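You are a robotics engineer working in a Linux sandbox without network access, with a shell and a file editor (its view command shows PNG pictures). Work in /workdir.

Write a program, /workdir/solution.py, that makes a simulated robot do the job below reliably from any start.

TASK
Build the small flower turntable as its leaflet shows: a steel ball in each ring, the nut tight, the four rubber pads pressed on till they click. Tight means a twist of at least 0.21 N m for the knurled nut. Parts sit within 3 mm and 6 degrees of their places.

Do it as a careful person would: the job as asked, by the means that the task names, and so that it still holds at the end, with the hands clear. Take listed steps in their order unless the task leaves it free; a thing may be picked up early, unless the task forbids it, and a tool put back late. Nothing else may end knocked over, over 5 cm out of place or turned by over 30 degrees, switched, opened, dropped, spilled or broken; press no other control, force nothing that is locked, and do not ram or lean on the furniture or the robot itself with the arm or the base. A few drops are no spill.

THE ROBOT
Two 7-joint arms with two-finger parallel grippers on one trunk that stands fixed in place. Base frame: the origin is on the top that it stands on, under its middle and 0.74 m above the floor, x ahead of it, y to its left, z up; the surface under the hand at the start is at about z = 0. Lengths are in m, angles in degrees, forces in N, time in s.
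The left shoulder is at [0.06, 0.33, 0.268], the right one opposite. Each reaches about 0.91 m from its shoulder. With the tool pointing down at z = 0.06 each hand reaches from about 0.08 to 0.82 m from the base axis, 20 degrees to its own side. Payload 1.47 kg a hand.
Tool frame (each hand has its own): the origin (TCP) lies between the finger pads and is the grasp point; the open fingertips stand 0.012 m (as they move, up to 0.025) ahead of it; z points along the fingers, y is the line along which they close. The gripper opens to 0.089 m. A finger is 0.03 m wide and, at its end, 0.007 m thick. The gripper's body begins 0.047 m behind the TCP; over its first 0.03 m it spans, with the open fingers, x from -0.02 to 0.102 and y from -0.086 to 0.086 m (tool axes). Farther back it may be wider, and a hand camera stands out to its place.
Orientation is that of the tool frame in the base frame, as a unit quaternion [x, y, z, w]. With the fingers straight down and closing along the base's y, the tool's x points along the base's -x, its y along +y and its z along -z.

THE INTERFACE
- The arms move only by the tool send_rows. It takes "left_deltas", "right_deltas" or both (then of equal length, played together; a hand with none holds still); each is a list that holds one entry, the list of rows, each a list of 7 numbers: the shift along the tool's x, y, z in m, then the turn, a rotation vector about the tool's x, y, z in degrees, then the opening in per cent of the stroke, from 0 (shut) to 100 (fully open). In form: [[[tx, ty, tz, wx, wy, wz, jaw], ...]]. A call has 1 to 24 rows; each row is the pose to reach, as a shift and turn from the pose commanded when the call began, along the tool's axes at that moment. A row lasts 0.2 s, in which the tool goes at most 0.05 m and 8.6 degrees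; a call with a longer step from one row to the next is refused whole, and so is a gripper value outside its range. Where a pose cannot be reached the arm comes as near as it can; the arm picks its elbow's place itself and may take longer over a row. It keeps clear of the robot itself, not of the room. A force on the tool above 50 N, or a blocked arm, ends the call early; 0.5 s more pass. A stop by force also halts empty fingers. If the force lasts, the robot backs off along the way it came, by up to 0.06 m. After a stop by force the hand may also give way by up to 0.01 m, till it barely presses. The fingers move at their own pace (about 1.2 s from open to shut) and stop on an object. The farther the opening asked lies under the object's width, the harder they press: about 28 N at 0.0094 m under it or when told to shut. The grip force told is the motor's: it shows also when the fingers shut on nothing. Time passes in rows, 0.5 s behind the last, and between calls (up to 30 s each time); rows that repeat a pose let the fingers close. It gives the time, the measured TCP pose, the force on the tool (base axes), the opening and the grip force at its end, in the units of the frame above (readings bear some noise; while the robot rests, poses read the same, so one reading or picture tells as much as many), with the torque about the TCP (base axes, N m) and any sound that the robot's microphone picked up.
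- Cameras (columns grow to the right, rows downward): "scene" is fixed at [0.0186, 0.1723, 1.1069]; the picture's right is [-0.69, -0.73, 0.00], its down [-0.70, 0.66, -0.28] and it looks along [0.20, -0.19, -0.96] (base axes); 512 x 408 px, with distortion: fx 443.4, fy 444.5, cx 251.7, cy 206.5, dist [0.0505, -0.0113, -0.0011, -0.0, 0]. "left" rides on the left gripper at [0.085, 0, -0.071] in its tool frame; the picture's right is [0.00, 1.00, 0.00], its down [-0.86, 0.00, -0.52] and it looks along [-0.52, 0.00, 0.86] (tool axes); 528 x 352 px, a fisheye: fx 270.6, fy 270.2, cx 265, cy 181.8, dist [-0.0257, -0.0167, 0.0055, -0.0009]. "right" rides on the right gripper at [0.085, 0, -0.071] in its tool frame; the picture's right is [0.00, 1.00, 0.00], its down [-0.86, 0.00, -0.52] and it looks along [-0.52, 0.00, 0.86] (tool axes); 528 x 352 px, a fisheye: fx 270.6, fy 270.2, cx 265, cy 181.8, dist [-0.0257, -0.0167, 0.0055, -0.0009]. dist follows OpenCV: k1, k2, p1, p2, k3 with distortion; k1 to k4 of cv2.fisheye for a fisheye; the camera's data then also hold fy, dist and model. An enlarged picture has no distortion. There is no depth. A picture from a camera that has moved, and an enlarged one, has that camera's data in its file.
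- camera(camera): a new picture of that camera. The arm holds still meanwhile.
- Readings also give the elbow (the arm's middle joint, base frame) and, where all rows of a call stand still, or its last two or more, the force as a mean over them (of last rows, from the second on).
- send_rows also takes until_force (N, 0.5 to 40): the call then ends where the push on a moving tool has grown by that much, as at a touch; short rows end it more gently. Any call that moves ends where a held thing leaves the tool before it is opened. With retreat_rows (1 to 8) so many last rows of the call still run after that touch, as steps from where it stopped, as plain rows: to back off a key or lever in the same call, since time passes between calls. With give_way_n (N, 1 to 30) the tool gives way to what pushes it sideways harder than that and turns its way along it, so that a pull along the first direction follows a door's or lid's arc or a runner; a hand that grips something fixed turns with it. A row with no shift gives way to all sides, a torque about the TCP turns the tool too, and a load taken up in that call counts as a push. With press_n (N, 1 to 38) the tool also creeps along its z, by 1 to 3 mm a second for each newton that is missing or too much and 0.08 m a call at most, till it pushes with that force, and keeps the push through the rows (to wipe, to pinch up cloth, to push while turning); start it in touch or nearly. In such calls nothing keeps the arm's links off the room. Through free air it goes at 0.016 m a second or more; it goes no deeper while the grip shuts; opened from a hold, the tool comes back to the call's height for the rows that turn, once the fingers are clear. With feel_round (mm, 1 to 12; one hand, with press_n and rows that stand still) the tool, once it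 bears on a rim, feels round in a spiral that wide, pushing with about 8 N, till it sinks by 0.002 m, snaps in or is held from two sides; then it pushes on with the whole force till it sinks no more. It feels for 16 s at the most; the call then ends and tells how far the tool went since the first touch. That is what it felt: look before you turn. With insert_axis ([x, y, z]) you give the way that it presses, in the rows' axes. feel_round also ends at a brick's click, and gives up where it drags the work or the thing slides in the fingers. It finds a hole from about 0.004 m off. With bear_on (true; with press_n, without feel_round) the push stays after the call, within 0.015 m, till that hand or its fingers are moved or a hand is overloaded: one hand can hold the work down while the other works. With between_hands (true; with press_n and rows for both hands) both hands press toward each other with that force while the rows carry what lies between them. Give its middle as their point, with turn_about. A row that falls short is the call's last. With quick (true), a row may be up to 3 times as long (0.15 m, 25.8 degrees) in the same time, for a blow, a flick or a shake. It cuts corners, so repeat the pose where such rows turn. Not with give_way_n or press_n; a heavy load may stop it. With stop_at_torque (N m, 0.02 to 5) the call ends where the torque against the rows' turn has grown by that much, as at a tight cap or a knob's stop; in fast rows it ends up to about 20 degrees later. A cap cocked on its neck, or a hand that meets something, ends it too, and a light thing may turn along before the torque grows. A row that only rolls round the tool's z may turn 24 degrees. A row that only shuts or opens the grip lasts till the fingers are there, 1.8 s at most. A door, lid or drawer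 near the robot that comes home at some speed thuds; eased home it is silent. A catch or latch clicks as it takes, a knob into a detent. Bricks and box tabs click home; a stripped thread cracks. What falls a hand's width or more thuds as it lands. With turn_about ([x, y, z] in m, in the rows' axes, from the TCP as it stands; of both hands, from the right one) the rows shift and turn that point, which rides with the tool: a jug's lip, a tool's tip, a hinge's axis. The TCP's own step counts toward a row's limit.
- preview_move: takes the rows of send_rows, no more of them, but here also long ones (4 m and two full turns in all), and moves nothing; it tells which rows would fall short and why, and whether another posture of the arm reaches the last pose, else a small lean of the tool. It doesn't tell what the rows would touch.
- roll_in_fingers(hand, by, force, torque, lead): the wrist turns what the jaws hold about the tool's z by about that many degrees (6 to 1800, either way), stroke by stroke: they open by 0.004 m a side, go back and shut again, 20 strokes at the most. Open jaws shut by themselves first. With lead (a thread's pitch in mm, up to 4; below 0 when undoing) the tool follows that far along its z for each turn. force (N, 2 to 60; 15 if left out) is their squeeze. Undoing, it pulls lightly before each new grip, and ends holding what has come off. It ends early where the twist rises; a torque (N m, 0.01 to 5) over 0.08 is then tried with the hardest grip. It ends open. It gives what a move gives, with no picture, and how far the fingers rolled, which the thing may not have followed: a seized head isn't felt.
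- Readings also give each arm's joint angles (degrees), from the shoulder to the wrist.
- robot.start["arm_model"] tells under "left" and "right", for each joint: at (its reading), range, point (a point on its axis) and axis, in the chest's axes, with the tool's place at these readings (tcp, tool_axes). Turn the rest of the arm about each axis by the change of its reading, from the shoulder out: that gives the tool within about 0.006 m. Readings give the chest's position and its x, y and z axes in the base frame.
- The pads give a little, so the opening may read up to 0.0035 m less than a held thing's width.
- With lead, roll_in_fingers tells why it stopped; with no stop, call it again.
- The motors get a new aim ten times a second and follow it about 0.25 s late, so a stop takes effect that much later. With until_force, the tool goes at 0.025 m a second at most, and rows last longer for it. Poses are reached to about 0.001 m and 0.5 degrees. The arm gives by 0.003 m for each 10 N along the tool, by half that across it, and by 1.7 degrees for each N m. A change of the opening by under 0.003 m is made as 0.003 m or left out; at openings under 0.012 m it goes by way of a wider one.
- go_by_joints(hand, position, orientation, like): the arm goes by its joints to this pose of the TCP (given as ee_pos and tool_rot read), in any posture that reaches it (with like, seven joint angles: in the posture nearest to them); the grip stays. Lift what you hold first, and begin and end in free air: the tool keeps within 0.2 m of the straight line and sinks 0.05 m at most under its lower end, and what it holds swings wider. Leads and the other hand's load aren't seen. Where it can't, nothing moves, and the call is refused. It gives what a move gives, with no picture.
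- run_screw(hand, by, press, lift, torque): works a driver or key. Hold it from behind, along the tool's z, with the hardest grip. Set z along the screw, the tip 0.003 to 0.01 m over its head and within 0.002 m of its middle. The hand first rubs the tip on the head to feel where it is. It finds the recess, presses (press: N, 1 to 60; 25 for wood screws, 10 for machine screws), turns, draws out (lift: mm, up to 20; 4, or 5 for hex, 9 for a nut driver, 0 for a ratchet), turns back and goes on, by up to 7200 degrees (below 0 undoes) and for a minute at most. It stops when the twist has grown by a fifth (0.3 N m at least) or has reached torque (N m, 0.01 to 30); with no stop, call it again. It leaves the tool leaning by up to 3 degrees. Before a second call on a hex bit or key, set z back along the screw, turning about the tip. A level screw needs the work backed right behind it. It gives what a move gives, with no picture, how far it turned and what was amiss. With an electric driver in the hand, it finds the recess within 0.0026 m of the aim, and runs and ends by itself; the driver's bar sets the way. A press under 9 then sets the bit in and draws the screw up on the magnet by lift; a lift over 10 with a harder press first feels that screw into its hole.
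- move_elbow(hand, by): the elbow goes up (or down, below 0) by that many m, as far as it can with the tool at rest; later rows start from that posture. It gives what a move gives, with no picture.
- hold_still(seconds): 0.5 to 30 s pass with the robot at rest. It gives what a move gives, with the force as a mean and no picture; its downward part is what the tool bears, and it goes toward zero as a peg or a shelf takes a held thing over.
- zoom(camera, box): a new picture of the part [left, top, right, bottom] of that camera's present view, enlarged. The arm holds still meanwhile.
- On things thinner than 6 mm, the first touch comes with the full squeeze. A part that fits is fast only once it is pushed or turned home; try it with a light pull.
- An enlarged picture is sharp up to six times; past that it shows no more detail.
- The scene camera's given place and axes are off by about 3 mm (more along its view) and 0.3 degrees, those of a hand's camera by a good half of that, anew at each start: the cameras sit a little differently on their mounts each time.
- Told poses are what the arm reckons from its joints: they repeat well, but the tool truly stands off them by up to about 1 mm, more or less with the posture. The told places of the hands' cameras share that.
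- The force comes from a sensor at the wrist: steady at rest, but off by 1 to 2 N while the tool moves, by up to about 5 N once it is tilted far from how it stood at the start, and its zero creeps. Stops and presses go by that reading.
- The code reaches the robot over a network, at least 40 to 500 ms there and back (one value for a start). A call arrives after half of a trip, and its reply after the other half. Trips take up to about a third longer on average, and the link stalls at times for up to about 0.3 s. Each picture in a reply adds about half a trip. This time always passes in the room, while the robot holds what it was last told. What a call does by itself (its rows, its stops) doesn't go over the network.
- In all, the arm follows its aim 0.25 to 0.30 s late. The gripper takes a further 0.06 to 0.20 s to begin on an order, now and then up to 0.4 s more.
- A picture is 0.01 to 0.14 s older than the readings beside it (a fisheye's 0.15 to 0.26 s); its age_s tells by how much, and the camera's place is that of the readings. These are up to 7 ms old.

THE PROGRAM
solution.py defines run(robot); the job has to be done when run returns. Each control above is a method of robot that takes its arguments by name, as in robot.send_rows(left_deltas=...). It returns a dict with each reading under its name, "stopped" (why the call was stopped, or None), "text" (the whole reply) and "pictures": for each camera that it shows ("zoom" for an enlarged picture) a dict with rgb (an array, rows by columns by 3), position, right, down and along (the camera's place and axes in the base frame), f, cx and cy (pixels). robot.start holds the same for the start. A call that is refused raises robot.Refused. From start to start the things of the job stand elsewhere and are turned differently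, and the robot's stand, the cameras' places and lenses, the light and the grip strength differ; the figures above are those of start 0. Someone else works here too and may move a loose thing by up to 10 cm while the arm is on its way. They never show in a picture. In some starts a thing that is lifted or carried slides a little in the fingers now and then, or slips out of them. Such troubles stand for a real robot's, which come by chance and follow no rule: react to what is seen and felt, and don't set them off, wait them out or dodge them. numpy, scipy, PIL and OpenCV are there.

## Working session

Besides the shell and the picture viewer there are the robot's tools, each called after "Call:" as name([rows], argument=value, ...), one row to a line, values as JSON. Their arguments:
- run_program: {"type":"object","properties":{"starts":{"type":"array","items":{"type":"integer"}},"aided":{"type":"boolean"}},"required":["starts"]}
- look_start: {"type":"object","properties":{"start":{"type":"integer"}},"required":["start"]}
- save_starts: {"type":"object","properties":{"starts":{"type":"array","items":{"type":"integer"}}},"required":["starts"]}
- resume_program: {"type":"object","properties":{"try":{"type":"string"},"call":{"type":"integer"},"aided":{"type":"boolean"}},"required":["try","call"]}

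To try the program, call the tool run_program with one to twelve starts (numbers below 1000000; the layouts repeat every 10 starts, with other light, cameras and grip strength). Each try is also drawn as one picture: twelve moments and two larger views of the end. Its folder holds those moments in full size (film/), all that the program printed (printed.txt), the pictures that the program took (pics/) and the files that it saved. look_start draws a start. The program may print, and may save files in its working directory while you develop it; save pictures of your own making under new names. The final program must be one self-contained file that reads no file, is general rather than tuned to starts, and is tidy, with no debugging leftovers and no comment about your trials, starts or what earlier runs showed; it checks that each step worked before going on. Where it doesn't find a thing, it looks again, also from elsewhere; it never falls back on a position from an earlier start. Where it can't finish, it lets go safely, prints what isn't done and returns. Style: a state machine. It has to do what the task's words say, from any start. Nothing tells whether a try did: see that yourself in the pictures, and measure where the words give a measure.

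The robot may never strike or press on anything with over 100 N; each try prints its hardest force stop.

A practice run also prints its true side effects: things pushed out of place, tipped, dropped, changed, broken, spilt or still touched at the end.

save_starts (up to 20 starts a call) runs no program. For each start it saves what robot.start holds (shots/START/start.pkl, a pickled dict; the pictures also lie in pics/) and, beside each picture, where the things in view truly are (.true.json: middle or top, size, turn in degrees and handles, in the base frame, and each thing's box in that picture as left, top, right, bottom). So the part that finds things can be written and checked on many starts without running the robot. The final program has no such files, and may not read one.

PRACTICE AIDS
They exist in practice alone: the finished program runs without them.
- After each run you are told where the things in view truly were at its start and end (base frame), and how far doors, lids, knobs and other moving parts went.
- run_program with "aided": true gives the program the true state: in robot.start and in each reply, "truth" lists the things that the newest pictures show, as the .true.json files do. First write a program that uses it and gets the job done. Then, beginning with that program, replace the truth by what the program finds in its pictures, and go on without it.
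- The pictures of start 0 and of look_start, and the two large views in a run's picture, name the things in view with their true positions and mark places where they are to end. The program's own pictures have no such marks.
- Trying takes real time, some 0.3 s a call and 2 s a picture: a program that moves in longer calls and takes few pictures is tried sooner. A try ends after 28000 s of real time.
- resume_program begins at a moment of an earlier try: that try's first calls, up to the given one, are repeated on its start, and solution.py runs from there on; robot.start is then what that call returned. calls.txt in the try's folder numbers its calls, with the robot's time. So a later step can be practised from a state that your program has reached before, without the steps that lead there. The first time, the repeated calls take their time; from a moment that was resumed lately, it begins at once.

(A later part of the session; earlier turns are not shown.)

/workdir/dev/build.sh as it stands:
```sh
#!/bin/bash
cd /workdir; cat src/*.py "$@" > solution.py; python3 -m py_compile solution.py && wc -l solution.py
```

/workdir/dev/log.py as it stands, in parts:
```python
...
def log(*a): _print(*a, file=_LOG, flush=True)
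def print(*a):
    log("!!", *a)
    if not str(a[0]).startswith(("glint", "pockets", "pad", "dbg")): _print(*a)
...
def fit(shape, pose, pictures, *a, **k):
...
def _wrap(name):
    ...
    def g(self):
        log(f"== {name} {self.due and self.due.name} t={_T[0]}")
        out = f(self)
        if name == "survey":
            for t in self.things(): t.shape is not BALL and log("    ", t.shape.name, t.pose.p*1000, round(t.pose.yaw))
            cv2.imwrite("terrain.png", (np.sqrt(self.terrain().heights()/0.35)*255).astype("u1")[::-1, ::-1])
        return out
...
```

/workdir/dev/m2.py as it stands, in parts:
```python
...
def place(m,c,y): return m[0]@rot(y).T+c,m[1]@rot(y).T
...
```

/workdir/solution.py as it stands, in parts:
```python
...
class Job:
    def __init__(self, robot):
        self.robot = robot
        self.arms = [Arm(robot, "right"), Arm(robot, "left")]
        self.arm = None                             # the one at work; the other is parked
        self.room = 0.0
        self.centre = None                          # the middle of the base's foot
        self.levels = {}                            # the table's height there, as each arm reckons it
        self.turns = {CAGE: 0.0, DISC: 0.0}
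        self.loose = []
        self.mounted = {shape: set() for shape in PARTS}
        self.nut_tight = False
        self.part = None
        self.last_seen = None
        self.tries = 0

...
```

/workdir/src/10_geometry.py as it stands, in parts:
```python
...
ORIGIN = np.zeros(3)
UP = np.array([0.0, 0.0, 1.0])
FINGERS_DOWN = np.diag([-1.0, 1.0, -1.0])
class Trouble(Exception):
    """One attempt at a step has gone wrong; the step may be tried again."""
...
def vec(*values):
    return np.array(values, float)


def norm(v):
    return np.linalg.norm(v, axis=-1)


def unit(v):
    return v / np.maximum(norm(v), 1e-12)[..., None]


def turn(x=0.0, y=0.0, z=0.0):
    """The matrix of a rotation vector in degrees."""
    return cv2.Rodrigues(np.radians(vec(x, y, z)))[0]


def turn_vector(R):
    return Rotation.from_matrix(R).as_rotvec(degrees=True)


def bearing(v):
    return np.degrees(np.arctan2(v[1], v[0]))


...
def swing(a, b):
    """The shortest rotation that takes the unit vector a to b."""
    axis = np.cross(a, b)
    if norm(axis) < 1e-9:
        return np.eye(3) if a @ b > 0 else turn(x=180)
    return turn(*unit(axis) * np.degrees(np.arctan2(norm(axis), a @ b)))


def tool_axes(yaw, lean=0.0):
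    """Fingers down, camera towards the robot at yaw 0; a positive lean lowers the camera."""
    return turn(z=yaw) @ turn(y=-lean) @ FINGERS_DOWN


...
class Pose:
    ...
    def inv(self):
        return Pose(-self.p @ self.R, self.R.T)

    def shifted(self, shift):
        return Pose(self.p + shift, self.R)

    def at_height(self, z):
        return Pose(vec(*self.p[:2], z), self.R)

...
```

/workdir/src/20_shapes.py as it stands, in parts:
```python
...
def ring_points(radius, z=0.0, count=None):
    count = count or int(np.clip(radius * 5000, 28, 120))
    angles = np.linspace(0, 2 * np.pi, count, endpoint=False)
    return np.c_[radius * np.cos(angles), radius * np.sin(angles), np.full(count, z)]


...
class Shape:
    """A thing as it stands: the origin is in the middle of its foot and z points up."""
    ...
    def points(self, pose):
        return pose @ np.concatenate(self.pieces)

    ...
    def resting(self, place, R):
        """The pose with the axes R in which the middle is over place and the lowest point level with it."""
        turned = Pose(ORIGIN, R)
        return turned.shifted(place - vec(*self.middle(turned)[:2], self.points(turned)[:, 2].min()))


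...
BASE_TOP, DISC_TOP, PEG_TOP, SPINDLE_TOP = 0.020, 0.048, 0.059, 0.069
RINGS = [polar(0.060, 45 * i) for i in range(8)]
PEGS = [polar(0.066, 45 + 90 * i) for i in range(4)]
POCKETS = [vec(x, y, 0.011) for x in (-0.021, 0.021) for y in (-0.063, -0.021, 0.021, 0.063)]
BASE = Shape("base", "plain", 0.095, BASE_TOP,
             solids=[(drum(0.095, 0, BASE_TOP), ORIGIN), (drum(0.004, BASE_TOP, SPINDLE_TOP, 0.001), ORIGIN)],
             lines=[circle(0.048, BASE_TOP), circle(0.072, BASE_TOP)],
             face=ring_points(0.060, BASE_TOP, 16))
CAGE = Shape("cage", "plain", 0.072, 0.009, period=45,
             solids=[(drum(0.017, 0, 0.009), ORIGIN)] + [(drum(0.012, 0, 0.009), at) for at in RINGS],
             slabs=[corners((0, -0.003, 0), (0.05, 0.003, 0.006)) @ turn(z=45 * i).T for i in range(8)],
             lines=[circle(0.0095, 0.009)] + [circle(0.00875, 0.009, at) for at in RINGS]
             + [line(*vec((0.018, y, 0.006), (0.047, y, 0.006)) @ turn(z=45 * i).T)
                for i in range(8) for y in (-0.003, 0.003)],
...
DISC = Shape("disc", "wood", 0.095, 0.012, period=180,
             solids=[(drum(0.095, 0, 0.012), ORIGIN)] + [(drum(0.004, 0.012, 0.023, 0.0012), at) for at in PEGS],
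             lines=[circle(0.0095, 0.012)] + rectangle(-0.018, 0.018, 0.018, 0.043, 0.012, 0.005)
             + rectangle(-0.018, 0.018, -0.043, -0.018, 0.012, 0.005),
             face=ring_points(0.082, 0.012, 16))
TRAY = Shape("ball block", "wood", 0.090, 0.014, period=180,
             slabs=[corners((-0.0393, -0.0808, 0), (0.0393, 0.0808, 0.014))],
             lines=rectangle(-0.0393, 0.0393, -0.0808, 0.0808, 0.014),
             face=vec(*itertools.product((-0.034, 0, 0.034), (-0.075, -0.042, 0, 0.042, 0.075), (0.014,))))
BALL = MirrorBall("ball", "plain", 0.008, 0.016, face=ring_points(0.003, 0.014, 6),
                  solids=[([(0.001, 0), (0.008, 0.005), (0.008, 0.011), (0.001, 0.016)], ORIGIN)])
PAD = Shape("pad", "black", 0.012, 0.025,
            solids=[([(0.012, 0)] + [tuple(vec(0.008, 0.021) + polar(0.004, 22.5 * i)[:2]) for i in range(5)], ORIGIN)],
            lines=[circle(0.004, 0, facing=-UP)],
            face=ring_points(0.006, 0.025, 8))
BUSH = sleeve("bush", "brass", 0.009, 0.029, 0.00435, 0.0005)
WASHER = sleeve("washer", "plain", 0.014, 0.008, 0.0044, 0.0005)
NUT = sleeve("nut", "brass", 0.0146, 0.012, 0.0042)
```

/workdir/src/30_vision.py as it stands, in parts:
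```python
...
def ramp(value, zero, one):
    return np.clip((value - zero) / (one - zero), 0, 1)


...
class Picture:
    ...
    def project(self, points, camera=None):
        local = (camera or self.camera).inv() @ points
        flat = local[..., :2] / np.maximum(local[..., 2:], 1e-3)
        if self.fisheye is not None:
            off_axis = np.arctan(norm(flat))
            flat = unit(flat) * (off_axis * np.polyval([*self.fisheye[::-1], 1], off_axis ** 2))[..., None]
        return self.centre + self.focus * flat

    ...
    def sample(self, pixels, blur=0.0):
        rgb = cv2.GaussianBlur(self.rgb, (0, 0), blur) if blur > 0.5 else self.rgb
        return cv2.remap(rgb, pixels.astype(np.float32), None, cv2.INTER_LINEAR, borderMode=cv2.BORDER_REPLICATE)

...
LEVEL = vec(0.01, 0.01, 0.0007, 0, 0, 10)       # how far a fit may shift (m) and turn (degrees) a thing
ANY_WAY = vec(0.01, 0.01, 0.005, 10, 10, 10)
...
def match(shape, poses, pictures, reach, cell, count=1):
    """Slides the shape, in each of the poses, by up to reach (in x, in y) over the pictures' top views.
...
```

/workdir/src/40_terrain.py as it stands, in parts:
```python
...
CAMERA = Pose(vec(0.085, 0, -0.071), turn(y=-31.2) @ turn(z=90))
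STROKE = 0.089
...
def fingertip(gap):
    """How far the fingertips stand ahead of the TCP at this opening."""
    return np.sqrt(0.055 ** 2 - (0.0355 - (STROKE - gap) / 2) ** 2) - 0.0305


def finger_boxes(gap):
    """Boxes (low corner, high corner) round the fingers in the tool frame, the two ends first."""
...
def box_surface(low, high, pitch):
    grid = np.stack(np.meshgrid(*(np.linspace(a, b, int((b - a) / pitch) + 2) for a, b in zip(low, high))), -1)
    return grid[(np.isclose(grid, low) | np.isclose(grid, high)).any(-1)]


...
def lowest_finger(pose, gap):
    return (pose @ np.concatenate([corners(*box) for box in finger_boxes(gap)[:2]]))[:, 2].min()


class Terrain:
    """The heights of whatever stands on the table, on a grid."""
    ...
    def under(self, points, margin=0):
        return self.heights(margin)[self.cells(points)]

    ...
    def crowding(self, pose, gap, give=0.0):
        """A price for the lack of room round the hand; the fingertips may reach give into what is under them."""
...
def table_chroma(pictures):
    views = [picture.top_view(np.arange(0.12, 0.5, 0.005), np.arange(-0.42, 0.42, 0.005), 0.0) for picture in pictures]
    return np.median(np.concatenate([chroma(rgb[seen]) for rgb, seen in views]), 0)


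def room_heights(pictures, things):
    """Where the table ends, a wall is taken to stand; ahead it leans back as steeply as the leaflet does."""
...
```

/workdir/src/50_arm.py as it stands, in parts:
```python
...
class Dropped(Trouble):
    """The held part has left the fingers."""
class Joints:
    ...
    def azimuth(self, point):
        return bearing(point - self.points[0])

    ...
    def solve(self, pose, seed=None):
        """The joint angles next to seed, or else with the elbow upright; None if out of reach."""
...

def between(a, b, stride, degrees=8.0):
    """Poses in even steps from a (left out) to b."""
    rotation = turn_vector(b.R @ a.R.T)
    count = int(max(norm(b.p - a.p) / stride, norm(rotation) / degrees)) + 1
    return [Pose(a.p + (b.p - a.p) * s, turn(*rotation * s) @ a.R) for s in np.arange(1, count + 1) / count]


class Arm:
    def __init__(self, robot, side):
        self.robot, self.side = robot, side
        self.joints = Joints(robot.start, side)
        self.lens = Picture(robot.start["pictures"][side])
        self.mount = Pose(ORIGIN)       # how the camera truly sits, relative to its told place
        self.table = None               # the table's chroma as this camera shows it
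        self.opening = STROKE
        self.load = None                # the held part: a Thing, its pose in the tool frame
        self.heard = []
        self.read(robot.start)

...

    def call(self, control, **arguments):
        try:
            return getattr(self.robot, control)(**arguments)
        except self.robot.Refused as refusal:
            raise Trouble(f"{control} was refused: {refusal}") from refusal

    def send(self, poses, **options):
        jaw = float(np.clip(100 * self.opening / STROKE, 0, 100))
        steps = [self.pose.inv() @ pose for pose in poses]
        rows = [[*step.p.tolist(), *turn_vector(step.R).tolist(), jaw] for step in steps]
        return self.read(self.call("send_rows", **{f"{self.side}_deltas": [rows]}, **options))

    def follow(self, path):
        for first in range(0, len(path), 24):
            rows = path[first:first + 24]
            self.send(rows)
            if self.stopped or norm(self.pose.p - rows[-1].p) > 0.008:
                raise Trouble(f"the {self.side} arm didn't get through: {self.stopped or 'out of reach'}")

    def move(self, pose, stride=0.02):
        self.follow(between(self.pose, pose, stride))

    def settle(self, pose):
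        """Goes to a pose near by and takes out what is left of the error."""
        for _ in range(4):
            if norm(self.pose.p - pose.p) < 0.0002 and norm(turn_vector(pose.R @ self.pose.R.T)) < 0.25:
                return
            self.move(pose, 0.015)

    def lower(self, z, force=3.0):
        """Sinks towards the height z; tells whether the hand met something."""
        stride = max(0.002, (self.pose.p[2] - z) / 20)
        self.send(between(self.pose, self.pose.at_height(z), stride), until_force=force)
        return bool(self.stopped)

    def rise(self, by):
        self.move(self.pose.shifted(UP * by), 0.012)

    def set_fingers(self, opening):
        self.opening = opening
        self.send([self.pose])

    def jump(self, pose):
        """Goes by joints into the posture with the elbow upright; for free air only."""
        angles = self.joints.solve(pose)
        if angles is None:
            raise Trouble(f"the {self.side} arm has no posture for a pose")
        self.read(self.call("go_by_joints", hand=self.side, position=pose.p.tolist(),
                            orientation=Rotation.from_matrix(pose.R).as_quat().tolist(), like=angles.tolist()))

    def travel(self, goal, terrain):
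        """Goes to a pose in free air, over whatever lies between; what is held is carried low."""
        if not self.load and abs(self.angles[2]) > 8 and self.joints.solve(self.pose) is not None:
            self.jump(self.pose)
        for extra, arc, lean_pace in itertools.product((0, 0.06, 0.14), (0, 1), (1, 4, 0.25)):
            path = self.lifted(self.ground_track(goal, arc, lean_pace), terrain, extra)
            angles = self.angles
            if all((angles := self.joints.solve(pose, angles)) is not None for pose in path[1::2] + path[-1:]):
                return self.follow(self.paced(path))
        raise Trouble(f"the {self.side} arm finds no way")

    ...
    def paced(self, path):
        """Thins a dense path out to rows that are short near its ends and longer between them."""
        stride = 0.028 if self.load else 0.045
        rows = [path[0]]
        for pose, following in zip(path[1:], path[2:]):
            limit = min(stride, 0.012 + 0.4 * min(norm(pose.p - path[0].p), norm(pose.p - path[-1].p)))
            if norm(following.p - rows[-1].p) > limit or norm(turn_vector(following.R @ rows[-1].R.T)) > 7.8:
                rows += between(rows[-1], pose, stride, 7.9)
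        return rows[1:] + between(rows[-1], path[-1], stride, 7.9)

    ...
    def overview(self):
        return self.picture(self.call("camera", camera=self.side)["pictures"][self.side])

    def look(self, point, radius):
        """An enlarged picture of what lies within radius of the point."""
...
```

```bash
cd /workdir && cat runs/017_start6/log.txt
```

```text
zero [0. 0. 0.] err [ 0.3 -0.4  0.2] rot [ 0.2  -0.11 -0.1 ] tot [-0.3 -0.1 -0.2] dq [-0.1 -0.2 -0.2  0.2  0.1 -0.1 -0.1]
x [0.2 0.  0. ] err [-0.2  0.   0. ] rot [0. 0. 0.] tot [-0.3 -0.1 -0.2] dq [0. 0. 0. 0. 0. 0. 0.]
x [0.2 0.  0. ] err [-0.2  0.   0. ] rot [0. 0. 0.] tot [-0.3 -0.1 -0.2] dq [0.  0.  0.1 0.  0.  0.  0. ]
x [0.2 0.  0. ] err [ 0.9  0.3 -0.1] rot [0. 0. 0.] tot [ 0.8  0.2 -0.3] dq [ 0.   0.2 -0.1 -0.2  0.  -0.1 -0.1]
x [-0.2  0.   0. ] err [0.1 0.  0. ] rot [0. 0. 0.] tot [ 0.7  0.2 -0.3] dq [0. 0. 0. 0. 0. 0. 0.]
x [-0.2  0.   0. ] err [-0.5 -0.3 -0.2] rot [0. 0. 0.] tot [ 0.  -0.1 -0.5] dq [ 0.  -0.2  0.1  0.2  0.   0.   0.1]
x [0.5 0.  0. ] err [0.2 0.5 0.3] rot [0. 0. 0.] tot [ 0.7  0.4 -0.2] dq [ 0.   0.2 -0.1 -0.2  0.   0.  -0.1]
x [0.5 0.  0. ] err [-0.5  0.   0. ] rot [0. 0. 0.] tot [ 0.7  0.4 -0.2] dq [0. 0. 0. 0. 0. 0. 0.]
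x [-0.5  0.   0. ] err [0.5 0.  0. ] rot [0. 0. 0.] tot [ 0.7  0.4 -0.2] dq [0. 0. 0. 0. 0. 0. 0.]
x [-0.5  0.   0. ] err [-0.2 -0.6 -0.2] rot [0. 0. 0.] tot [ 0.  -0.2 -0.4] dq [ 0.  -0.2  0.   0.2  0.   0.   0.1]
y [0.  0.3 0. ] err [-0.2 -0.3 -0.1] rot [0. 0. 0.] tot [-0.2 -0.2 -0.5] dq [0.  0.  0.1 0.  0.  0.  0. ]
y [0.  0.3 0. ] err [0.4 1.2 0.2] rot [0. 0. 0.] tot [ 0.2  1.3 -0.3] dq [ 0.1  0.3  0.  -0.2  0.   0.   0.1]
y [ 0.  -0.3  0. ] err [-0.2 -1.2  0. ] rot [0. 0. 0.] tot [ 0.  -0.2 -0.3] dq [-0.1 -0.3  0.   0.2  0.   0.  -0.1]
y [0. 1. 0.] err [ 0.2  0.2 -0.3] rot [0. 0. 0.] tot [ 0.2  1.  -0.6] dq [ 0.1  0.3  0.  -0.2  0.  -0.1  0.1]
y [0. 1. 0.] err [-0.1  0.2  0.2] rot [0. 0. 0.] tot [ 0.1  2.2 -0.4] dq [0.  0.1 0.1 0.  0.1 0.  0.1]
y [ 0. -1.  0.] err [ 0.4  0.1 -0.2] rot [0. 0. 0.] tot [ 0.5  1.3 -0.6] dq [ 0.  -0.1 -0.1  0.  -0.1  0.  -0.1]
y [ 0. -1.  0.] err [-0.3 -0.1  0.6] rot [0. 0. 0.] tot [0.2 0.2 0. ] dq [-0.1 -0.2  0.   0.1  0.   0.2 -0.1]
z [ 0.  0. -3.] err [ 0.1  0.5 -0.2] rot [0. 0. 0.] tot [ 0.3  0.7 -3.2] dq [ 0.   0.3  0.   0.3  0.  -0.6  0. ]
z [ 0.  0. -3.] err [-0.2  0.1  0.5] rot [0. 0. 0.] tot [ 0.1  0.8 -5.7] dq [ 0.   0.1  0.   0.3  0.  -0.5  0. ]
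z [ 0.  0. -3.] err [ 0.2  0.1 -0.6] rot [0. 0. 0.] tot [ 0.3  0.9 -9.3] dq [ 0.   0.3  0.   0.4  0.  -0.6  0. ]
z [ 0.  0. -3.] err [-0.2 -0.2 -0.5] rot [0. 0. 0.] tot [  0.1   0.7 -12.8] dq [ 0.   0.2  0.1  0.5  0.  -0.6  0. ]
zh [ 0.  0. -3.] err [-0.1  0.   0.9] rot [0. 0. 0.] tot [  0.    0.7 -14.9] dq [ 0.   0.1  0.   0.3  0.  -0.5  0. ]
zh [ 0.  0. -3.] err [ 0.1 -0.1 -0.1] rot [0. 0. 0.] tot [  0.1   0.6 -18. ] dq [ 0.   0.2  0.   0.3  0.1 -0.5  0. ]
zf [ 0.  0. -3.] err [ 0.3  0.4 -0.4] rot [0. 0. 0.] tot [  0.4   1.  -21.4] dq [ 0.   0.3  0.   0.4  0.  -0.7  0. ]
zf [ 0.  0. -3.] err [-0.1 -0.3  0.5] rot [0. 0. 0.] tot [  0.3   0.7 -23.9] dq [ 0.   0.1  0.   0.2  0.  -0.4  0. ]
zf [ 0.  0. -3.] err [-0.2 -0.2 -0.2] rot [0. 0. 0.] tot [  0.1   0.5 -27.1] dq [ 0.   0.3  0.   0.5  0.  -0.7  0. ]
up [ 0.  0. 30.] err [-0.5 -0.3  0.4] rot [0. 0. 0.] tot [-0.4  0.2  3.3] dq [ 0.  -2.2  0.  -3.6  0.   5.7  0. ]
dn [  0.   0. -30.] err [ 0.3  0.2 -0.3] rot [0. 0. 0.] tot [ -0.1   0.4 -27. ] dq [-0.1  2.1  0.1  3.6  0.  -5.6  0. ]
z0 [0. 0. 0.] err [0.1 0.  0.3] rot [0. 0. 0.] tot [  0.    0.4 -26.7] dq [ 0.  -0.1  0.   0.   0.   0.   0. ]
up [ 0.  0. 30.] err [ 0.  -0.1 -0.3] rot [0. 0. 0.] tot [0.  0.3 3. ] dq [-0.1 -1.9  0.  -3.6  0.   5.5 -0.1]
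dn [  0.   0. -30.] err [0.1 0.  0. ] rot [0. 0. 0.] tot [  0.1   0.3 -27. ] dq [ 0.   2.   0.1  3.5  0.  -5.5  0. ]
z0 [0. 0. 0.] err [0.1 0.  0.3] rot [0. 0. 0.] tot [  0.2   0.3 -26.7] dq [0.  0.  0.  0.1 0.  0.  0. ]
up [ 0.  0. 30.] err [-0.3  0.   0. ] rot [0. 0. 0.] tot [-0.1  0.3  3.3] dq [-0.1 -2.   0.  -3.6  0.1  5.5  0. ]
dn [  0.   0. -30.] err [ 0.2  0.5 -0.4] rot [0. 0. 0.] tot [  0.1   0.8 -27.1] dq [ 0.   2.1  0.1  3.5  0.  -5.5  0. ]
z0 [0. 0. 0.] err [0.  0.  0.3] rot [0. 0. 0.] tot [  0.1   0.8 -26.8] dq [ 0.  -0.1  0.   0.   0.   0.   0. ]
```

```bash
cd /workdir
python3 - <<'E'
s=open('src/50_arm.py').read()
a=s.index("        self.heard = []\n"); b=s.index("    def call(self")
s=s[:a]+'''        self.heard = ""
        self.read(robot.start)

    def read(self, reply, meant=None):
        """Takes in a reply. As the joints stick and slip, the aim is kept as a mean over several moves."""
        self.pose = Pose(vec(*reply[f"{self.side}_ee_pos"]), Rotation.from_quat(reply[f"{self.side}_tool_rot"]).as_matrix())
        self.gap = reply[f"{self.side}_finger_gap"]
        self.angles = vec(*reply[f"{self.side}_joint angles"])
        self.stopped = reply["stopped"] or ""
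        self.heard += str(reply.get("heard") or "")
        if meant is None or self.stopped or norm(meant.p - self.pose.p) > 0.002:
            self.aim, self.doubt = self.pose, 1.0
        else:
            self.doubt += 0.05 + (norm(meant.p - self.aim.p) / 0.1) ** 2
            self.doubt /= self.doubt + 1
            self.aim = blend(meant, self.pose, self.doubt)
        if self.load and ("left the tool" in self.stopped or self.gap < self.load_width - 0.006):
            name, self.load = self.load.shape.name, None
            raise Dropped(f"the {name} slipped out of the fingers")

'''+s[b:]
s=s.replace('''        steps = [self.pose.inv() @ pose for pose in poses]''','''        steps = [self.aim.inv() @ pose for pose in poses]''')
s=s.replace('''        return self.read(self.call("send_rows", **{f"{self.side}_deltas": [rows]}, **options))''','''        self.read(self.call("send_rows", **{f"{self.side}_deltas": [rows]}, **options), poses[-1])''')
s=s.replace("self.follow(between(self.pose, pose, stride))","self.follow(between(self.aim, pose, stride))")
s=s.replace('''        for _ in range(4):
            if norm(self.pose.p - pose.p) < 0.0002 and norm(turn_vector(pose.R @ self.pose.R.T)) < 0.25:
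                return''','''        for _ in range(3):
            if norm(self.aim.p - pose.p) < 0.00025 and norm(turn_vector(pose.R @ self.aim.R.T)) < 0.3:
                return''')
s=s.replace("self.send(between(self.pose, self.pose.at_height(z), stride), until_force=force)","self.send(between(self.aim, self.aim.at_height(z), stride), until_force=force)")
s=s.replace("self.move(self.pose.shifted(UP * by), 0.012)","self.move(self.aim.shifted(UP * by), 0.012)")
s=s.replace("self.send([self.pose])","self.send([self.aim])")
s=s.replace("abs(self.angles[2]) > 8 and","abs(self.angles[2]) > 20 and")
s=s.replace('''        self.load = None                # the held part: a Thing, its pose in the tool frame
''','''        self.load = None                # the held part: a Thing, its pose in the tool frame
        self.load_width = 0.0
''')
a=s.index("def between"); b=s.index("class Arm")
s=s[:a]+'''def blend(a, b, share):
    return Pose(a.p + (b.p - a.p) * share, turn(*turn_vector(b.R @ a.R.T) * share) @ a.R)


def between(a, b, stride, degrees=7.5):
    """Poses in even steps from a (left out) to b."""
    count = int(max(norm(b.p - a.p) / stride, norm(turn_vector(b.R @ a.R.T)) / degrees)) + 1
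    return [blend(a, b, (i + 1) / count) for i in range(count)]


'''+s[b:]
s=s.replace("@ rows[-1].R.T)) > 7.8:","@ rows[-1].R.T)) > 7.4:").replace(", stride, 7.9)",", stride)")
open('src/50_arm.py','w').write(s)
E
cat > src/60_job.py <<'E'
# ---------------------------------------------------------------- telling parts in pictures

FLAT = vec(0.01, 0.01, 0.0002, 0, 0, 10)
GOOD_FIT = 0.55
BALL_GLINT = 0.6


def variants(shape, pose, span=None, step=3.0):
    """The pose turned about its own axis through span degrees, or through the shape's whole period."""
    if not shape.period:
        return [pose]
    span = min(span or shape.period, shape.period)
    return [Pose(pose.p, pose.R @ turn(z=angle)) for angle in np.arange(-span / 2, span / 2 + 0.1, step)]


def resting_ways(shape, place):
    """Groups of poses in which the shape may have come to rest at the place."""
    ways = [variants(shape, Pose(place), step=5.0)]
    if shape in (BUSH, PAD):
        ways.append([shape.resting(place, turn(z=angle) @ turn(y=90)) for angle in range(0, 180, 12)])
    return ways


def locate(shape, pose, picture, reach, span=None, freedom=LEVEL):
    """Finds the shape within reach of pose."""
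    cell = 0.002 if shape.radius > 0.02 else 0.0007
    rough = match(shape, variants(shape, pose, span), [picture], reach, cell)[0]
    found = fit(shape, rough.pose, [picture], freedom, 1.5 * cell)
    if shape is BALL:
        found.score *= glint(picture, found.pose) > BALL_GLINT
    return found


def glint(picture, pose):
    """The contrast within the outline of a ball at this pose; a polished ball always shows much."""
    middle = BALL.middle(pose)
    spots = np.concatenate([ring_points(r, count=int(r * 8000)) for r in np.linspace(0.001, 0.0055, 8)])
    spots = middle + spots @ swing(UP, unit(picture.camera.p - middle)).T
    light = np.log(picture.sample(picture.project(spots)[None]).mean(-1) + 8)
    return np.ptp(np.quantile(light, (0.1, 0.99)))


def sits_at(shape, pose, picture):
    if shape is BALL:
        return glint(picture, pose) > BALL_GLINT
    found = fit(shape, pose, [picture], vec(0.0005, 0.0005, 0.002, 0, 0, 2), 0.0015)
    return found.score > GOOD_FIT and norm(found.pose.p - pose.p) < 0.0025


# ---------------------------------------------------------------- the job

@dataclass(eq=False)
class Thing:
    shape: Shape
    pose: Pose
    holder: "Thing" = None                          # the block, for a ball in one of its pockets
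    tried: list = field(default_factory=list)       # tool axes of the grips tried on it so far


@dataclass
class Handling:
    count: int
    width: float        # between the fingers
    play: float         # how much wider the fingers open round it
    tip: float          # the fingertips' height over its foot
    rim: float          # its foot's height where it meets the spindle, bush, ring or peg
    seat: float         # its foot's height when it is home


PARTS = {
    BUSH: Handling(1, 0.018, 0.014, 0.012, SPINDLE_TOP, BASE_TOP),
    CAGE: Handling(1, 0.034, 0.008, 0.0064, 0.049, BASE_TOP),
    BALL: Handling(8, 0.016, 0.012, 0.0036, 0.029, BASE_TOP),
    DISC: Handling(1, 0.036, 0.016, 0.002, 0.049, 0.036),
    WASHER: Handling(1, 0.028, 0.012, 0.001, SPINDLE_TOP, 0.049),
    NUT: Handling(1, 0.030, 0.012, 0.001, SPINDLE_TOP, 0.057),
    PAD: Handling(4, 0.024, 0.012, 0.008, PEG_TOP, DISC_TOP),
}
PIN_TIP = Shape("pin", "plain", 0.004, 0.0, solids=[([(0.004, -0.005), (0.004, -0.0011), (0.0029, 0)], ORIGIN)])
THREAD_START = 0.064
THREAD_PITCH_MM = 1.25
TIGHTENING_TORQUE = 0.3
SQUEEZE = 0.0105
HOVER = 0.06
MOST_TRIES = 8


class State(Enum):
    SURVEY = auto()
    CALIBRATE = auto()
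    INSPECT = auto()
    SEARCH = auto()
    APPROACH = auto()
    PICK = auto()
    MOUNT = auto()
    TIGHTEN = auto()
    SET_DOWN = auto()
    RECOVER = auto()
    FINISHED = auto()


class Job:
    def __init__(self, robot):
        self.arms = [Arm(robot, "right"), Arm(robot, "left")]
        self.arm = None                             # the one at work; the other is parked
        self.room = 0.0
        self.centre = None                          # the middle of the base's foot
        self.levels = {}                            # the table's height there, as each arm reckons it
        self.turns = {CAGE: 0.0, DISC: 0.0}
        self.loose = []
        self.mounted = {shape: set() for shape in PARTS}
        self.nut_tight = False
        self.kind = BUSH                            # the kind of part being worked on
        self.part, self.grip = None, None
        self.last_seen = None
        self.tries, self.best = 0, 0

    # ---- what is known

    def seat(self, shape, index=0):
        offset = ORIGIN
        if shape is BALL:
            offset = turn(z=self.turns[CAGE]) @ RINGS[index]
        if shape is PAD:
            offset = turn(z=self.turns[DISC]) @ PEGS[index]
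        return Pose(self.centre + offset + UP * PARTS[shape].seat, turn(z=self.turns.get(shape, 0)))

    def terrain(self, without=None):
        stack = [Thing(shape, self.seat(shape, index)) for shape in PARTS for index in self.mounted[shape]]
        things = [Thing(BASE, Pose(self.centre))] + stack + self.loose
        return Terrain([thing for thing in things if thing is not without], self.room)

    def relocate(self, thing, pose):
        change = pose @ thing.pose.inv()
        for other in self.loose:
            if thing in (other, other.holder):
                other.pose = change @ other.pose

    def forget(self, thing):
        self.loose = [other for other in self.loose if thing not in (other, other.holder)]
        self.last_seen = thing.pose.p

    def add(self, shape, pose):
        thing = Thing(shape, pose)
        self.loose.append(thing)
        if shape is TRAY and len(self.mounted[BALL]) < len(RINGS):
            self.loose += [Thing(BALL, pose @ Pose(pocket), thing) for pocket in POCKETS]

    def undone(self):
        left = [f"{shape.name} ({how.count - len(self.mounted[shape])} to go)"
                for shape, how in PARTS.items() if len(self.mounted[shape]) < how.count]
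        return left + ["tightening the nut"] * (not self.nut_tight)

    # ---- getting about

    def park(self, arm):
        sense = arm.joints.sense
        goal = Pose(vec(0.30, -0.33 * sense, 0.52), tool_axes(-90 * sense))
        if arm.pose.p[2] < 0.34:
            arm.travel(Pose(vec(0.33, -0.22 * sense, 0.40), goal.R), self.terrain())
        arm.jump(goal)

    def take(self, arm):
        if self.arm not in (None, arm):
            self.park(self.arm)
        self.arm = arm

    def go(self, pose):
        self.arm.travel(pose, self.terrain())

    def cheapest(self, options, opening, terrain, give=0.0, above=HOVER):
        """Of options (price, arm, pose, ...), the cheapest that has room and is in reach, also from above."""
        def total(price, arm, pose, *_):
            spin = arm.joints.spin(pose)
            return (price + terrain.crowding(pose, opening, give) + 2 * ramp(abs(spin), 140, 170)
                    + abs(spin - arm.joints.spin(arm.pose)) / 200)

        for price, arm, pose, *rest in sorted(((total(*option), *option[1:]) for option in options), key=lambda o: o[0]):
            if price < np.inf and all(arm.joints.solve(pose.shifted(UP * z)) is not None for z in (0, above)):
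                return arm, pose, *rest
        raise Trouble("there is no room or reach for the hand")

    def detour(self, arm, point):
        """A price for using this arm at this point."""
        return 3 * (arm is not self.arm) + 60 * max(0.0, arm.joints.sense * point[1] - 0.06)

    def hover(self, point, arms, lean=0.0, anchor=ORIGIN):
        """Brings the anchor, a point in the tool frame, to the point, with any of the arms and any yaw."""
        turned = [tool_axes(yaw, lean) for yaw in range(0, 360, 15)]
        options = [(self.detour(arm, point), arm, Pose(point - R @ anchor, R)) for arm in arms for R in turned]
        arm, pose = self.cheapest(options, STROKE, self.terrain(), above=0.0)
        self.take(arm)
        self.go(pose)

    # ---- looking for things

    def sweep(self, shape, near, levels):
        """Looks for the shape from above, first round near and then all over the table."""
        grid = [vec(x, y, 0) for x in (0.17, 0.37, 0.55) for y in np.arange(-0.5, 0.51, 0.2)]
        for spot in [vec(*near[:2], 0)] + sorted(grid, key=lambda spot: norm(spot - near)):
            try:
                self.hover(spot + UP * 0.42, self.arms, -14, CAMERA.p)
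            except Trouble:
                continue
            self.arm.set_fingers(STROKE)
            pose = self.pick_out(shape, spot, levels)
            if pose:
                return pose
        raise Trouble(f"the {shape.name} is nowhere to be seen")

    def pick_out(self, shape, spot, levels):
        picture = self.arm.look(spot, 0.15 + shape.radius)
        terrain = self.terrain()
        small = shape.radius < 0.02
        guesses = []
        for level in levels:
            for poses in resting_ways(shape, spot + UP * level):
                for guess in match(shape, poses, [picture], 0.15, 0.0012 if small else 0.003, 25 if small else 2):
                    middle = shape.middle(guess.pose)
                    if not small or abs(terrain.under(middle) - level) < 0.004 and terrain.under(middle, 0.004) < level + 0.008:
                        guesses.append(guess)
        for guess in sorted(guesses, key=lambda guess: -guess.score)[:4]:
            if guess.score > 0.2:
                close = self.arm.look(shape.middle(guess.pose), shape.radius + 0.02)
                found = self.identify(shape, guess.pose, close, 0.006)
                if found.score > GOOD_FIT + 0.1:
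                    return found.pose
        return None

    @staticmethod
    def identify(shape, pose, picture, reach):
        """Locates a loose thing; a large one may lean, and a pad may have either end up or ahead."""
        found = locate(shape, pose, picture, reach, 24)
        if shape is PAD:
            middle = shape.middle(found.pose)
            other = fit(shape, Pose(2 * middle - found.pose.p, found.pose.R @ turn(y=180)), [picture], window=0.001)
            return other if other.score > found.score + 0.03 else found
        if shape in (CAGE, DISC) and found.score < 0.8:
            leaning = fit(shape, found.pose, [picture], ANY_WAY, 0.008)
            return leaning if leaning.score > found.score + 0.1 else found
        return found

    # ---- states

    def survey(self):
        """Looks over the table from high up and maps the parts and the room."""
        self.take(None)
        for arm in self.arms:
            arm.set_fingers(STROKE)
            if arm.pose.p[2] < 0.41:
                arm.move(arm.pose.at_height(0.42), 0.04)
        for arm in self.arms:
            self.park(arm)
        pictures = []
        for arm in self.arms:
            own = []
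            for y, lean in ((0.0, -12), (0.17, -10), (0.32, -8)):
                R = tool_axes(-90 * arm.joints.sense, lean)
                arm.jump(Pose(vec(0.32 + 0.02 * (self.tries % 3), -y * arm.joints.sense, 0.44) - R @ CAMERA.p, R))
                own.append(arm.overview())
            arm.table = table_chroma(own)
            for picture in own:
                picture.table = arm.table
            pictures += own
            self.park(arm)

        def candidates(shape, z=0.0, cell=0.003, count=1):
            poses = variants(shape, Pose(vec(0.33, 0, z)), step=5.0)
            return [found.pose for found in match(shape, poses, pictures, (0.29, 0.58), cell, count) if found.score > 0.2]

        turntable = candidates(DISC, PARTS[DISC].seat) if self.mounted[DISC] else candidates(BASE)
        if not turntable:
            raise Trouble("the base isn't in sight")
        self.centre, self.loose = vec(*turntable[0].p[:2], 0), []
        for shape in (CAGE, DISC, TRAY):
            for pose in candidates(shape) if not self.mounted.get(shape) else ():
                self.add(shape, pose)
        self.room = room_heights(pictures, self.loose + [Thing(BASE, Pose(self.centre))])
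        for shape in (NUT, BUSH, PAD, WASHER):
            terrain = self.terrain()
            clear = [pose for pose in candidates(shape, 0.0, 0.0015, 40) if terrain.under(pose.p, 0.012) < 0.005]
            for pose in clear[:PARTS[shape].count - len(self.mounted[shape])]:
                self.add(shape, pose)
        return State.CALIBRATE

    def calibrate(self):
        """Finds how a hand's camera truly sits: feels the base's height, then sees it from three sides."""
        arm = next((arm for arm in self.arms[::-1] if arm not in self.levels), None)
        if arm is None:
            return State.INSPECT

        def sight(radius):
            arm.call("hold_still", seconds=0.5)
            picture = arm.look(self.centre + UP * BASE_TOP, radius)
            found = locate(BASE, Pose(self.centre), picture, 0.02, freedom=ANY_WAY)
            if found.score < GOOD_FIT:
                self.centre = self.sweep(BASE, self.centre, [0.0]).p
                raise Trouble("the base has been moved")
            return picture, found.pose.p

        self.hover(self.centre + UP * 0.17, [arm])
        first, self.centre = sight(0.11)
        feel = Pose(vec(*self.centre[:2], BASE_TOP + fingertip(0.04)), tool_axes(arm.pose.yaw))
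        arm.opening = 0.04
        arm.move(feel.shifted(UP * 0.06))
        if not arm.lower(feel.p[2] - 0.005) or abs(arm.pose.p[2] - feel.p[2]) > 0.004:
            raise Trouble("the base's top wasn't felt at its height")
        level = self.centre[2] = arm.pose.p[2] - fingertip(arm.gap) - BASE_TOP
        arm.rise(0.07)
        arm.set_fingers(STROKE)
        pictures, terrain = [first], self.terrain()
        for spin in (-115, 0, 115):
            pose = Pose(self.centre + UP * 0.115, tool_axes(arm.joints.azimuth(self.centre) - 180 - spin))
            if terrain.crowding(pose, STROKE) < 4:
                arm.jump(pose)
                pictures.append(sight(0.09)[0])
        found = fit(BASE, Pose(self.centre), pictures, vec(0.01, 0.01, 0, 0.3, 0.3, 0), 0.005,
                    mount_freedom=vec(0.002, 0.002, 0.003, 0.2, 0.2, 0.2))
        if found.score < 0.7:
            raise Trouble("the pictures of the base don't agree")
        arm.mount, self.levels[arm] = arm.mount @ found.mount, level
        return State.CALIBRATE

    def inspect(self):
        """Looks at the turntable from above and takes from the picture where it is and what is on it."""
        self.hover(self.centre + UP * 0.16, [self.arm] if self.arm else self.arms)
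        self.centre[2] = self.levels[self.arm]
        picture = self.arm.look(self.centre + UP * 0.035, 0.105)
        covered = bool(self.mounted[DISC])
        top, pose = (DISC, self.seat(DISC)) if covered else (BASE, Pose(self.centre))
        found = locate(top, pose, picture, 0.012, freedom=FLAT)
        if found.score < 0.45:
            if covered and self.kind is DISC:
                self.mounted[DISC].clear()
            else:
                self.centre[:2] = self.sweep(top, self.centre, [pose.p[2]]).p[:2]
            raise Trouble("the turntable isn't as it was left")
        self.centre[:2] = found.pose.p[:2]
        if covered:
            self.turns[DISC] = found.pose.yaw
        elif self.kind in (CAGE, BALL, DISC):
            self.turns[CAGE] = locate(CAGE, self.seat(CAGE), picture, 0.004, freedom=FLAT).pose.yaw
        expected = len(self.mounted[self.kind])
        for shape in {self.kind, BALL if self.kind is DISC and not covered else self.kind}:
            self.mounted[shape] = {index for index in range(PARTS[shape].count)
                                   if sits_at(shape, self.seat(shape, index), picture)}
        if len(self.mounted[self.kind]) < expected:
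            self.last_seen = self.centre.copy()
            raise Trouble(f"a {self.kind.name} isn't in its place")
        progress = sum(map(len, self.mounted.values()))
        if progress > self.best:
            self.best, self.tries = progress, 0
        due = [shape for shape, how in PARTS.items() if len(self.mounted[shape]) < how.count]
        if not due:
            return State.FINISHED
        self.kind = due[0]
        return State.APPROACH

    def search(self):
        """Looks for a part that isn't where it was, or has fallen."""
        shape = self.kind
        if shape is BALL and not any(thing.shape is TRAY for thing in self.loose):
            shape = TRAY
        levels = [0.0]
        if shape.radius < 0.02:
            levels += [DISC.height, DISC_TOP if self.mounted[DISC] else BASE_TOP]
        self.add(shape, self.sweep(shape, self.centre if self.last_seen is None else self.last_seen, levels))
        return State.APPROACH

    def approach(self):
        """Chooses the next part and a grip for it, and looks at it from right above that grip."""
        shape, how = self.kind, PARTS[self.kind]
        known = [thing for thing in self.loose if thing.shape is shape]
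        if not known:
            return State.SEARCH
        self.part = part = min(known, key=lambda thing: (len(thing.tried), thing.holder is not None, -thing.pose.p[0]))
        arm, grip = self.plan_grip(part)
        if arm is not self.arm:
            self.take(arm)
            return State.INSPECT
        arm.opening = how.width + how.play
        self.go(grip.shifted(UP * HOVER))
        before, target = part.pose, part.holder or part
        picture = arm.look(target.shape.middle(target.pose), target.shape.radius + 0.018)
        found = self.identify(target.shape, target.pose, picture, 0.014)
        if found.score < GOOD_FIT:
            print(f"The {target.shape.name} isn't where it was; looking for it.")
            self.forget(target)
            self.tries += 1
            return State.SEARCH
        self.relocate(target, found.pose if 3 < found.pose.tilt < 45 else found.pose.at_height(
            found.pose.p[2] + target.shape.middle(target.pose)[2] - target.shape.middle(found.pose)[2]))
        if part.holder and not sits_at(BALL, part.pose, picture):
            self.loose.remove(part)
            return State.APPROACH
        self.grip = part.pose @ before.inv() @ grip
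        if norm(self.grip.p - grip.p) > 0.008 or norm(turn_vector(part.pose.R @ before.R.T)) > 6:
            return State.APPROACH
        return State.PICK

    def plan_grip(self, part):
        shape, how, pose = part.shape, PARTS[part.shape], part.pose
        foot = shape.points(pose)[:, 2].min()
        lying = 45 < pose.tilt < 135
        ways = [(yaw, lean) for yaw in range(0, 360, 10) for lean in (0, 6, 12, 18, 22)]
        if lying:
            ahead = bearing(-pose.R[:, 2])
            ways = [(yaw, lean) for yaw in (ahead, ahead + 180)[:1 + (shape is BUSH)] for lean in (24, 18, 12)]
        elif shape.radius > 0.02:
            ways = [(yaw, 0) for yaw in pose.yaw + np.arange(0, 360, 180 if shape is DISC else 15)]
        options = []
        for yaw, lean in ways:
            R = tool_axes(yaw, lean)
            grip = Pose(shape.middle(pose) - R @ vec(-0.003 if lying else min(lean / 1500, 0.008), 0, fingertip(how.width) - 0.004), R)
            grip.p[2] += foot + (0.001 if lying else how.tip) - lowest_finger(grip, how.width)
            if 3 < pose.tilt < 45:
                R = swing(UP, pose.R[:, 2]) @ R
                grip = Pose(pose @ (UP * how.tip) - R @ (UP * fingertip(how.width)), R)
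            price = (24 - lean if lying or pose.tilt > 135 else lean) / 2
            price += sum(3 for earlier in part.tried if norm(turn_vector(R @ earlier.T)) < 25)
            options += [(price + self.detour(arm, grip.p), arm, grip) for arm in self.arms]
        return self.cheapest(options, how.width + how.play, self.terrain(part), 0.001)

    def pick(self):
        """Feels for what the part stands on, grips the part at a known height over that and lifts it."""
        arm, part, grip = self.arm, self.part, self.grip
        shape, how = part.shape, PARTS[part.shape]
        part.tried.append(grip.R)
        heights = shape.points(part.pose)[:, 2]
        ends = grip @ np.concatenate([box_surface(*box, 0.004) for box in finger_boxes(arm.opening)[:2]])
        floor = heights.min() + 0.006 if shape is CAGE else self.terrain(part).under(ends).max()
        touch = grip.shifted(UP * (floor - lowest_finger(grip, arm.opening)))
        arm.settle(touch.shifted(UP * (heights.max() + 0.004 - floor)))
        error = ORIGIN
        if 3 < part.pose.tilt < 45 or floor < heights.min() - 0.002:
            if arm.lower(grip.p[2]) and arm.pose.p[2] > grip.p[2] + 0.002:
                raise Trouble(f"the fingers didn't get down beside the {shape.name}")
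        elif arm.lower(touch.p[2] - 0.004) and abs(arm.pose.p[2] - touch.p[2]) < 0.003:
            error = UP * (lowest_finger(arm.pose, arm.gap) - floor)
        else:
            raise Trouble(f"the fingers didn't get down beside the {shape.name}")
        arm.move(grip.shifted(error))
        arm.set_fingers(how.width - SQUEEZE)
        if not -0.004 < arm.gap - how.width < 0.0015:
            raise Trouble(f"the fingers didn't close on the {shape.name}")
        held = arm.pose.inv() @ part.pose.shifted(error)
        if shape is BALL:
            held = Pose(BALL.middle(held) + UP * BALL.radius, FINGERS_DOWN)
        held.p[1] = 0.0
        self.forget(part)
        arm.load, arm.load_width = Thing(shape, held), how.width
        arm.rise(0.016)
        return State.MOUNT if part.pose.tilt < 3 else State.SET_DOWN

    def mount(self):
        """Carries the part over its place, lines the two up by a close picture and lowers it home."""
        arm, load = self.arm, self.arm.load
        shape, how = load.shape, PARTS[load.shape]
        options = [(0.0, arm, Pose(self.seat(shape, index).p, turn(z=angle)) @ load.pose.inv(), index)
                   for index in set(range(how.count)) - self.mounted[shape]
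                   for angle in self.turns[CAGE] + np.arange(0, 360, 45 if shape is DISC else 15)]
        _, home, index = self.cheapest(options, how.width + 0.008, self.terrain(), 0.008)
        seat = self.seat(shape, index)

        def with_foot_at(height):
            return home.shifted(UP * (height - how.seat))

        wide_bore = shape in (CAGE, DISC)
        over = with_foot_at(SPINDLE_TOP + 0.008 if wide_bore else how.rim + 0.03)
        self.go(over)
        arm.settle(over)
        if wide_bore and arm.lower(with_foot_at(how.rim + 0.003).p[2]):
            raise Trouble(f"the {shape.name} doesn't go over the spindle")
        if shape is not BALL:
            tip = seat.p + UP * ((SPINDLE_TOP if wide_bore else how.rim) - how.seat)
            expected = arm.pose @ load.pose
            picture = arm.look((tip + shape.middle(expected)) / 2, 0.03)
            found = fit(shape, expected, [picture], vec(0.002, 0.002, 0.0003, 0.5, 0.5, 2 * wide_bore))
            if found.score < 0.5 or norm(found.pose.p - expected.p) > 0.003:
                raise Trouble(f"the {shape.name} has slid in the fingers")
            load.pose = arm.pose.inv() @ found.pose
            found = fit(PIN_TIP, Pose(tip), [picture], vec(0.001, 0.001, 0, 0, 0, 0), 0.0015)
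            if found.score > GOOD_FIT:
                seat = seat.shifted(found.pose.p - tip)
            home = home.shifted(seat.p - (home @ load.pose).p)
        arm.settle(with_foot_at(how.rim + 0.003))
        if shape is PAD:
            self.press_on(home)
        else:
            self.insert(with_foot_at(THREAD_START) if shape is NUT else home)
        if wide_bore:
            self.turns[shape] = (arm.pose @ load.pose).yaw
        self.mounted[shape].add(index)
        arm.load = None
        if shape is NUT:
            return State.TIGHTEN
        arm.set_fingers(how.width + 0.008)
        arm.rise(0.04)
        return State.INSPECT

    def insert(self, home):
        arm = self.arm
        reached = home.p[2] + (0.009 if arm.load.shape is BALL else 0.0025)
        arm.lower(home.p[2] - 0.003, 4.0)
        for spiral in (2, 3, 5):
            if arm.pose.p[2] > reached:
                arm.send([arm.aim] * 2, press_n=8, feel_round=spiral)
        if arm.pose.p[2] > reached:
            raise Trouble(f"the {arm.load.shape.name} doesn't go home")

    def press_on(self, home):
        arm = self.arm
        arm.heard = ""
        arm.lower(home.p[2], 4.0)
        arm.lower(home.p[2] - 0.008, 24.0)
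        print("pad", arm.heard, (arm.pose.p - home.p) * 1000)

    def tighten(self):
        arm = self.arm
        for _ in range(6):
            arm.read(arm.call("roll_in_fingers", hand=arm.side, by=1080, force=15,
                              torque=TIGHTENING_TORQUE, lead=THREAD_PITCH_MM))
            if arm.stopped:
                break
        self.nut_tight = "torque asked for" in arm.stopped
        arm.opening = PARTS[NUT].width + PARTS[NUT].play
        arm.rise(0.04)
        return State.INSPECT

    def set_down(self):
        """Stands the held part on a free spot of the table, to be taken afresh."""
        arm, load = self.arm, self.arm.load
        shape, how = load.shape, PARTS[load.shape]
        terrain = self.terrain()
        spots = vec(*itertools.product(np.arange(0.18, 0.56, 0.02), np.arange(-0.42, 0.43, 0.02), (0.0,)))
        free = [spot for spot in spots if terrain.under(spot + ring_points(shape.radius + 0.004), 0.008).max() == 0
                and terrain.under(spot, 0.024) == 0]
        free.sort(key=lambda spot: norm(spot - arm.pose.p))
        now = arm.pose.R @ load.pose.R
        if shape is BUSH and (load.pose.R[0, 2] < -0.5 or now[2, 2] < -0.5):
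            load.pose = load.pose @ Pose(UP * shape.height, turn(y=180))
        tool = swing(load.pose.R[:, 2], UP)
        if Pose(ORIGIN, tool).tilt < 135:
            tool = tool_axes(0, -56)
        options = []
        for spot, angle in itertools.product(free[:120:3], range(0, 360, 20)):
            R = turn(z=angle) @ tool
            pose = shape.resting(spot, R @ load.pose.R) @ load.pose.inv()
            options.append((10 * norm(spot - arm.pose.p), arm, pose, spot))
        _, pose, spot = self.cheapest(options, how.width + how.play, terrain, 0.004)
        self.go(pose.shifted(UP * 0.02))
        arm.lower(pose.p[2] - 0.008)
        arm.load, self.last_seen = None, spot
        upright = (pose @ load.pose).tilt < 30
        arm.set_fingers(how.width + how.play)
        arm.rise(0.05)
        if upright:
            self.add(shape, Pose(spot, turn(z=(pose @ load.pose).yaw)))
        return State.APPROACH

    def recover(self):
        """Gets the hand clear after a mishap and has another look."""
        self.tries += 1
        arm = self.arm
        if arm and arm.load:
            arm.rise(max(0.01, SPINDLE_TOP + 0.015 - arm.load.shape.points(arm.pose @ arm.load.pose)[:, 2].min()))
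            return State.SET_DOWN
        if arm and arm.pose.p[2] < 0.13:
            self.last_seen = arm.pose.p
            arm.set_fingers(max(arm.opening, arm.gap + 0.008))
            arm.rise(0.14 - arm.pose.p[2])
        if self.tries > MOST_TRIES:
            return State.FINISHED
        return State.SURVEY if self.centre is None or self.tries % 3 == 0 else State.CALIBRATE

    def run(self):
        state = State.SURVEY
        while state is not State.FINISHED and self.tries <= MOST_TRIES + 3:
            try:
                state = getattr(self, state.name.lower())()
            except Trouble as trouble:
                print(f"{state.name}: {trouble}.")
                state = State.RECOVER
        self.take(None)
        print("Not done: " + ", ".join(self.undone()) + "." if self.undone() else "The turntable is built.")


def run(robot):
    Job(robot).run()
E
python3 - <<'E'
s=open('/workdir/dev/log.py').read()
s=s.replace("self.due and self.due.name","self.kind.name").replace("self.things()","self.loose")
s+='''
_glint = glint
def glint(picture, pose):
    g = _glint(picture, pose); log(f"    glint {g:.2f} at {pose.p*1000}"); return g
'''
open('/workdir/dev/log.py','w').write(s)
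E
dev/build.sh dev/log.py
```

```text
1407 solution.py
```

Call:
run_program(starts=[6])

```text
start 6: the program ran to its end; ended at 2225 s after 1252 calls; force stops 0; side effects: none; picture: runs/018_start6/film.png
truly, at the start (base frame, m): green spindle base middle [0.289, -0.042, 0.035], turned -91.0 degrees; brass bush middle [0.431, -0.156, 0.015], turned -82.0 degrees; ball cage middle [0.289, -0.255, 0.005], turned -87.0 degrees; steel ball middle [0.259, -0.452, 0.019], turned -56.0 degrees; steel ball middle [0.294, -0.429, 0.019], turned -56.0 degrees; steel ball middle [0.329, -0.406, 0.019], turned -56.0 degrees; steel ball middle [0.364, -0.383, 0.019], turned -56.0 degrees; steel ball middle [0.282, -0.487, 0.019], turned -56.0 degrees; steel ball middle [0.317, -0.464, 0.019], turned -56.0 degrees; steel ball middle [0.352, -0.441, 0.019], turned -56.0 degrees; steel ball middle [0.387, -0.418, 0.019], turned -56.0 degrees; plywood disc middle [0.275, 0.192, 0.012], turned -73.0 degrees; thick washer middle [0.417, -0.215, 0.004], turned -75.0 degrees; knurled nut middle [0.462, -0.284, 0.006], turned -75.0 degrees; rubber pad middle [0.459, 0.096, 0.013], turned -51.0 degrees; rubber pad middle [0.521, 0.179, 0.013], turned -65.0 degrees
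truly, at the end (base frame, m): green spindle base middle [0.289, -0.042, 0.035], turned -91.0 degrees; ball cage middle [0.29, -0.041, 0.025], turned -67.0 degrees; steel ball middle [0.256, -0.453, 0.019], turned -56.0 degrees; plywood disc middle [0.29, -0.043, 0.047], turned -114.0 degrees; thick washer middle [0.289, -0.042, 0.053], turned -37.0 degrees; knurled nut middle [0.289, -0.042, 0.063], turned -76.0 degrees; rubber pad middle [0.351, -0.019, 0.062], turned -72.0 degrees; rubber pad middle [0.266, 0.019, 0.061], turned -103.0 degrees; rubber pad middle [0.313, -0.105, 0.062], turned -143.0 degrees; rubber pad middle [0.228, -0.066, 0.062], turned -167.0 degrees; potted bay middle [0.344, -0.647, 0.253], turned 0.0 degrees
CALIBRATE: the base has been moved.
CALIBRATE: the base has been moved.
CALIBRATE: the base has been moved.
INSPECT: a ball isn't in its place.
INSPECT: a ball isn't in its place.
INSPECT: a ball isn't in its place.
INSPECT: a nut isn't in its place.
SEARCH: the nut is nowhere to be seen.
MOUNT: the left arm didn't get through: out of reach.
INSPECT: the turntable isn't as it was left.
MOUNT: the left arm didn't get through: out of reach.
MOUNT: the left arm didn't get through: out of reach.
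INSPECT: the disc is nowhere to be seen.
INSPECT: the disc is nowhere to be seen.
INSPECT: the disc is nowhere to be seen.
INSPECT: the disc is nowhere to be seen.
INSPECT: the disc is nowhere to be seen.
INSPECT: the disc is nowhere to be seen.
INSPECT: the disc is nowhere to be seen.
INSPECT: the disc is nowhere to be seen.
The turntable is built.
```

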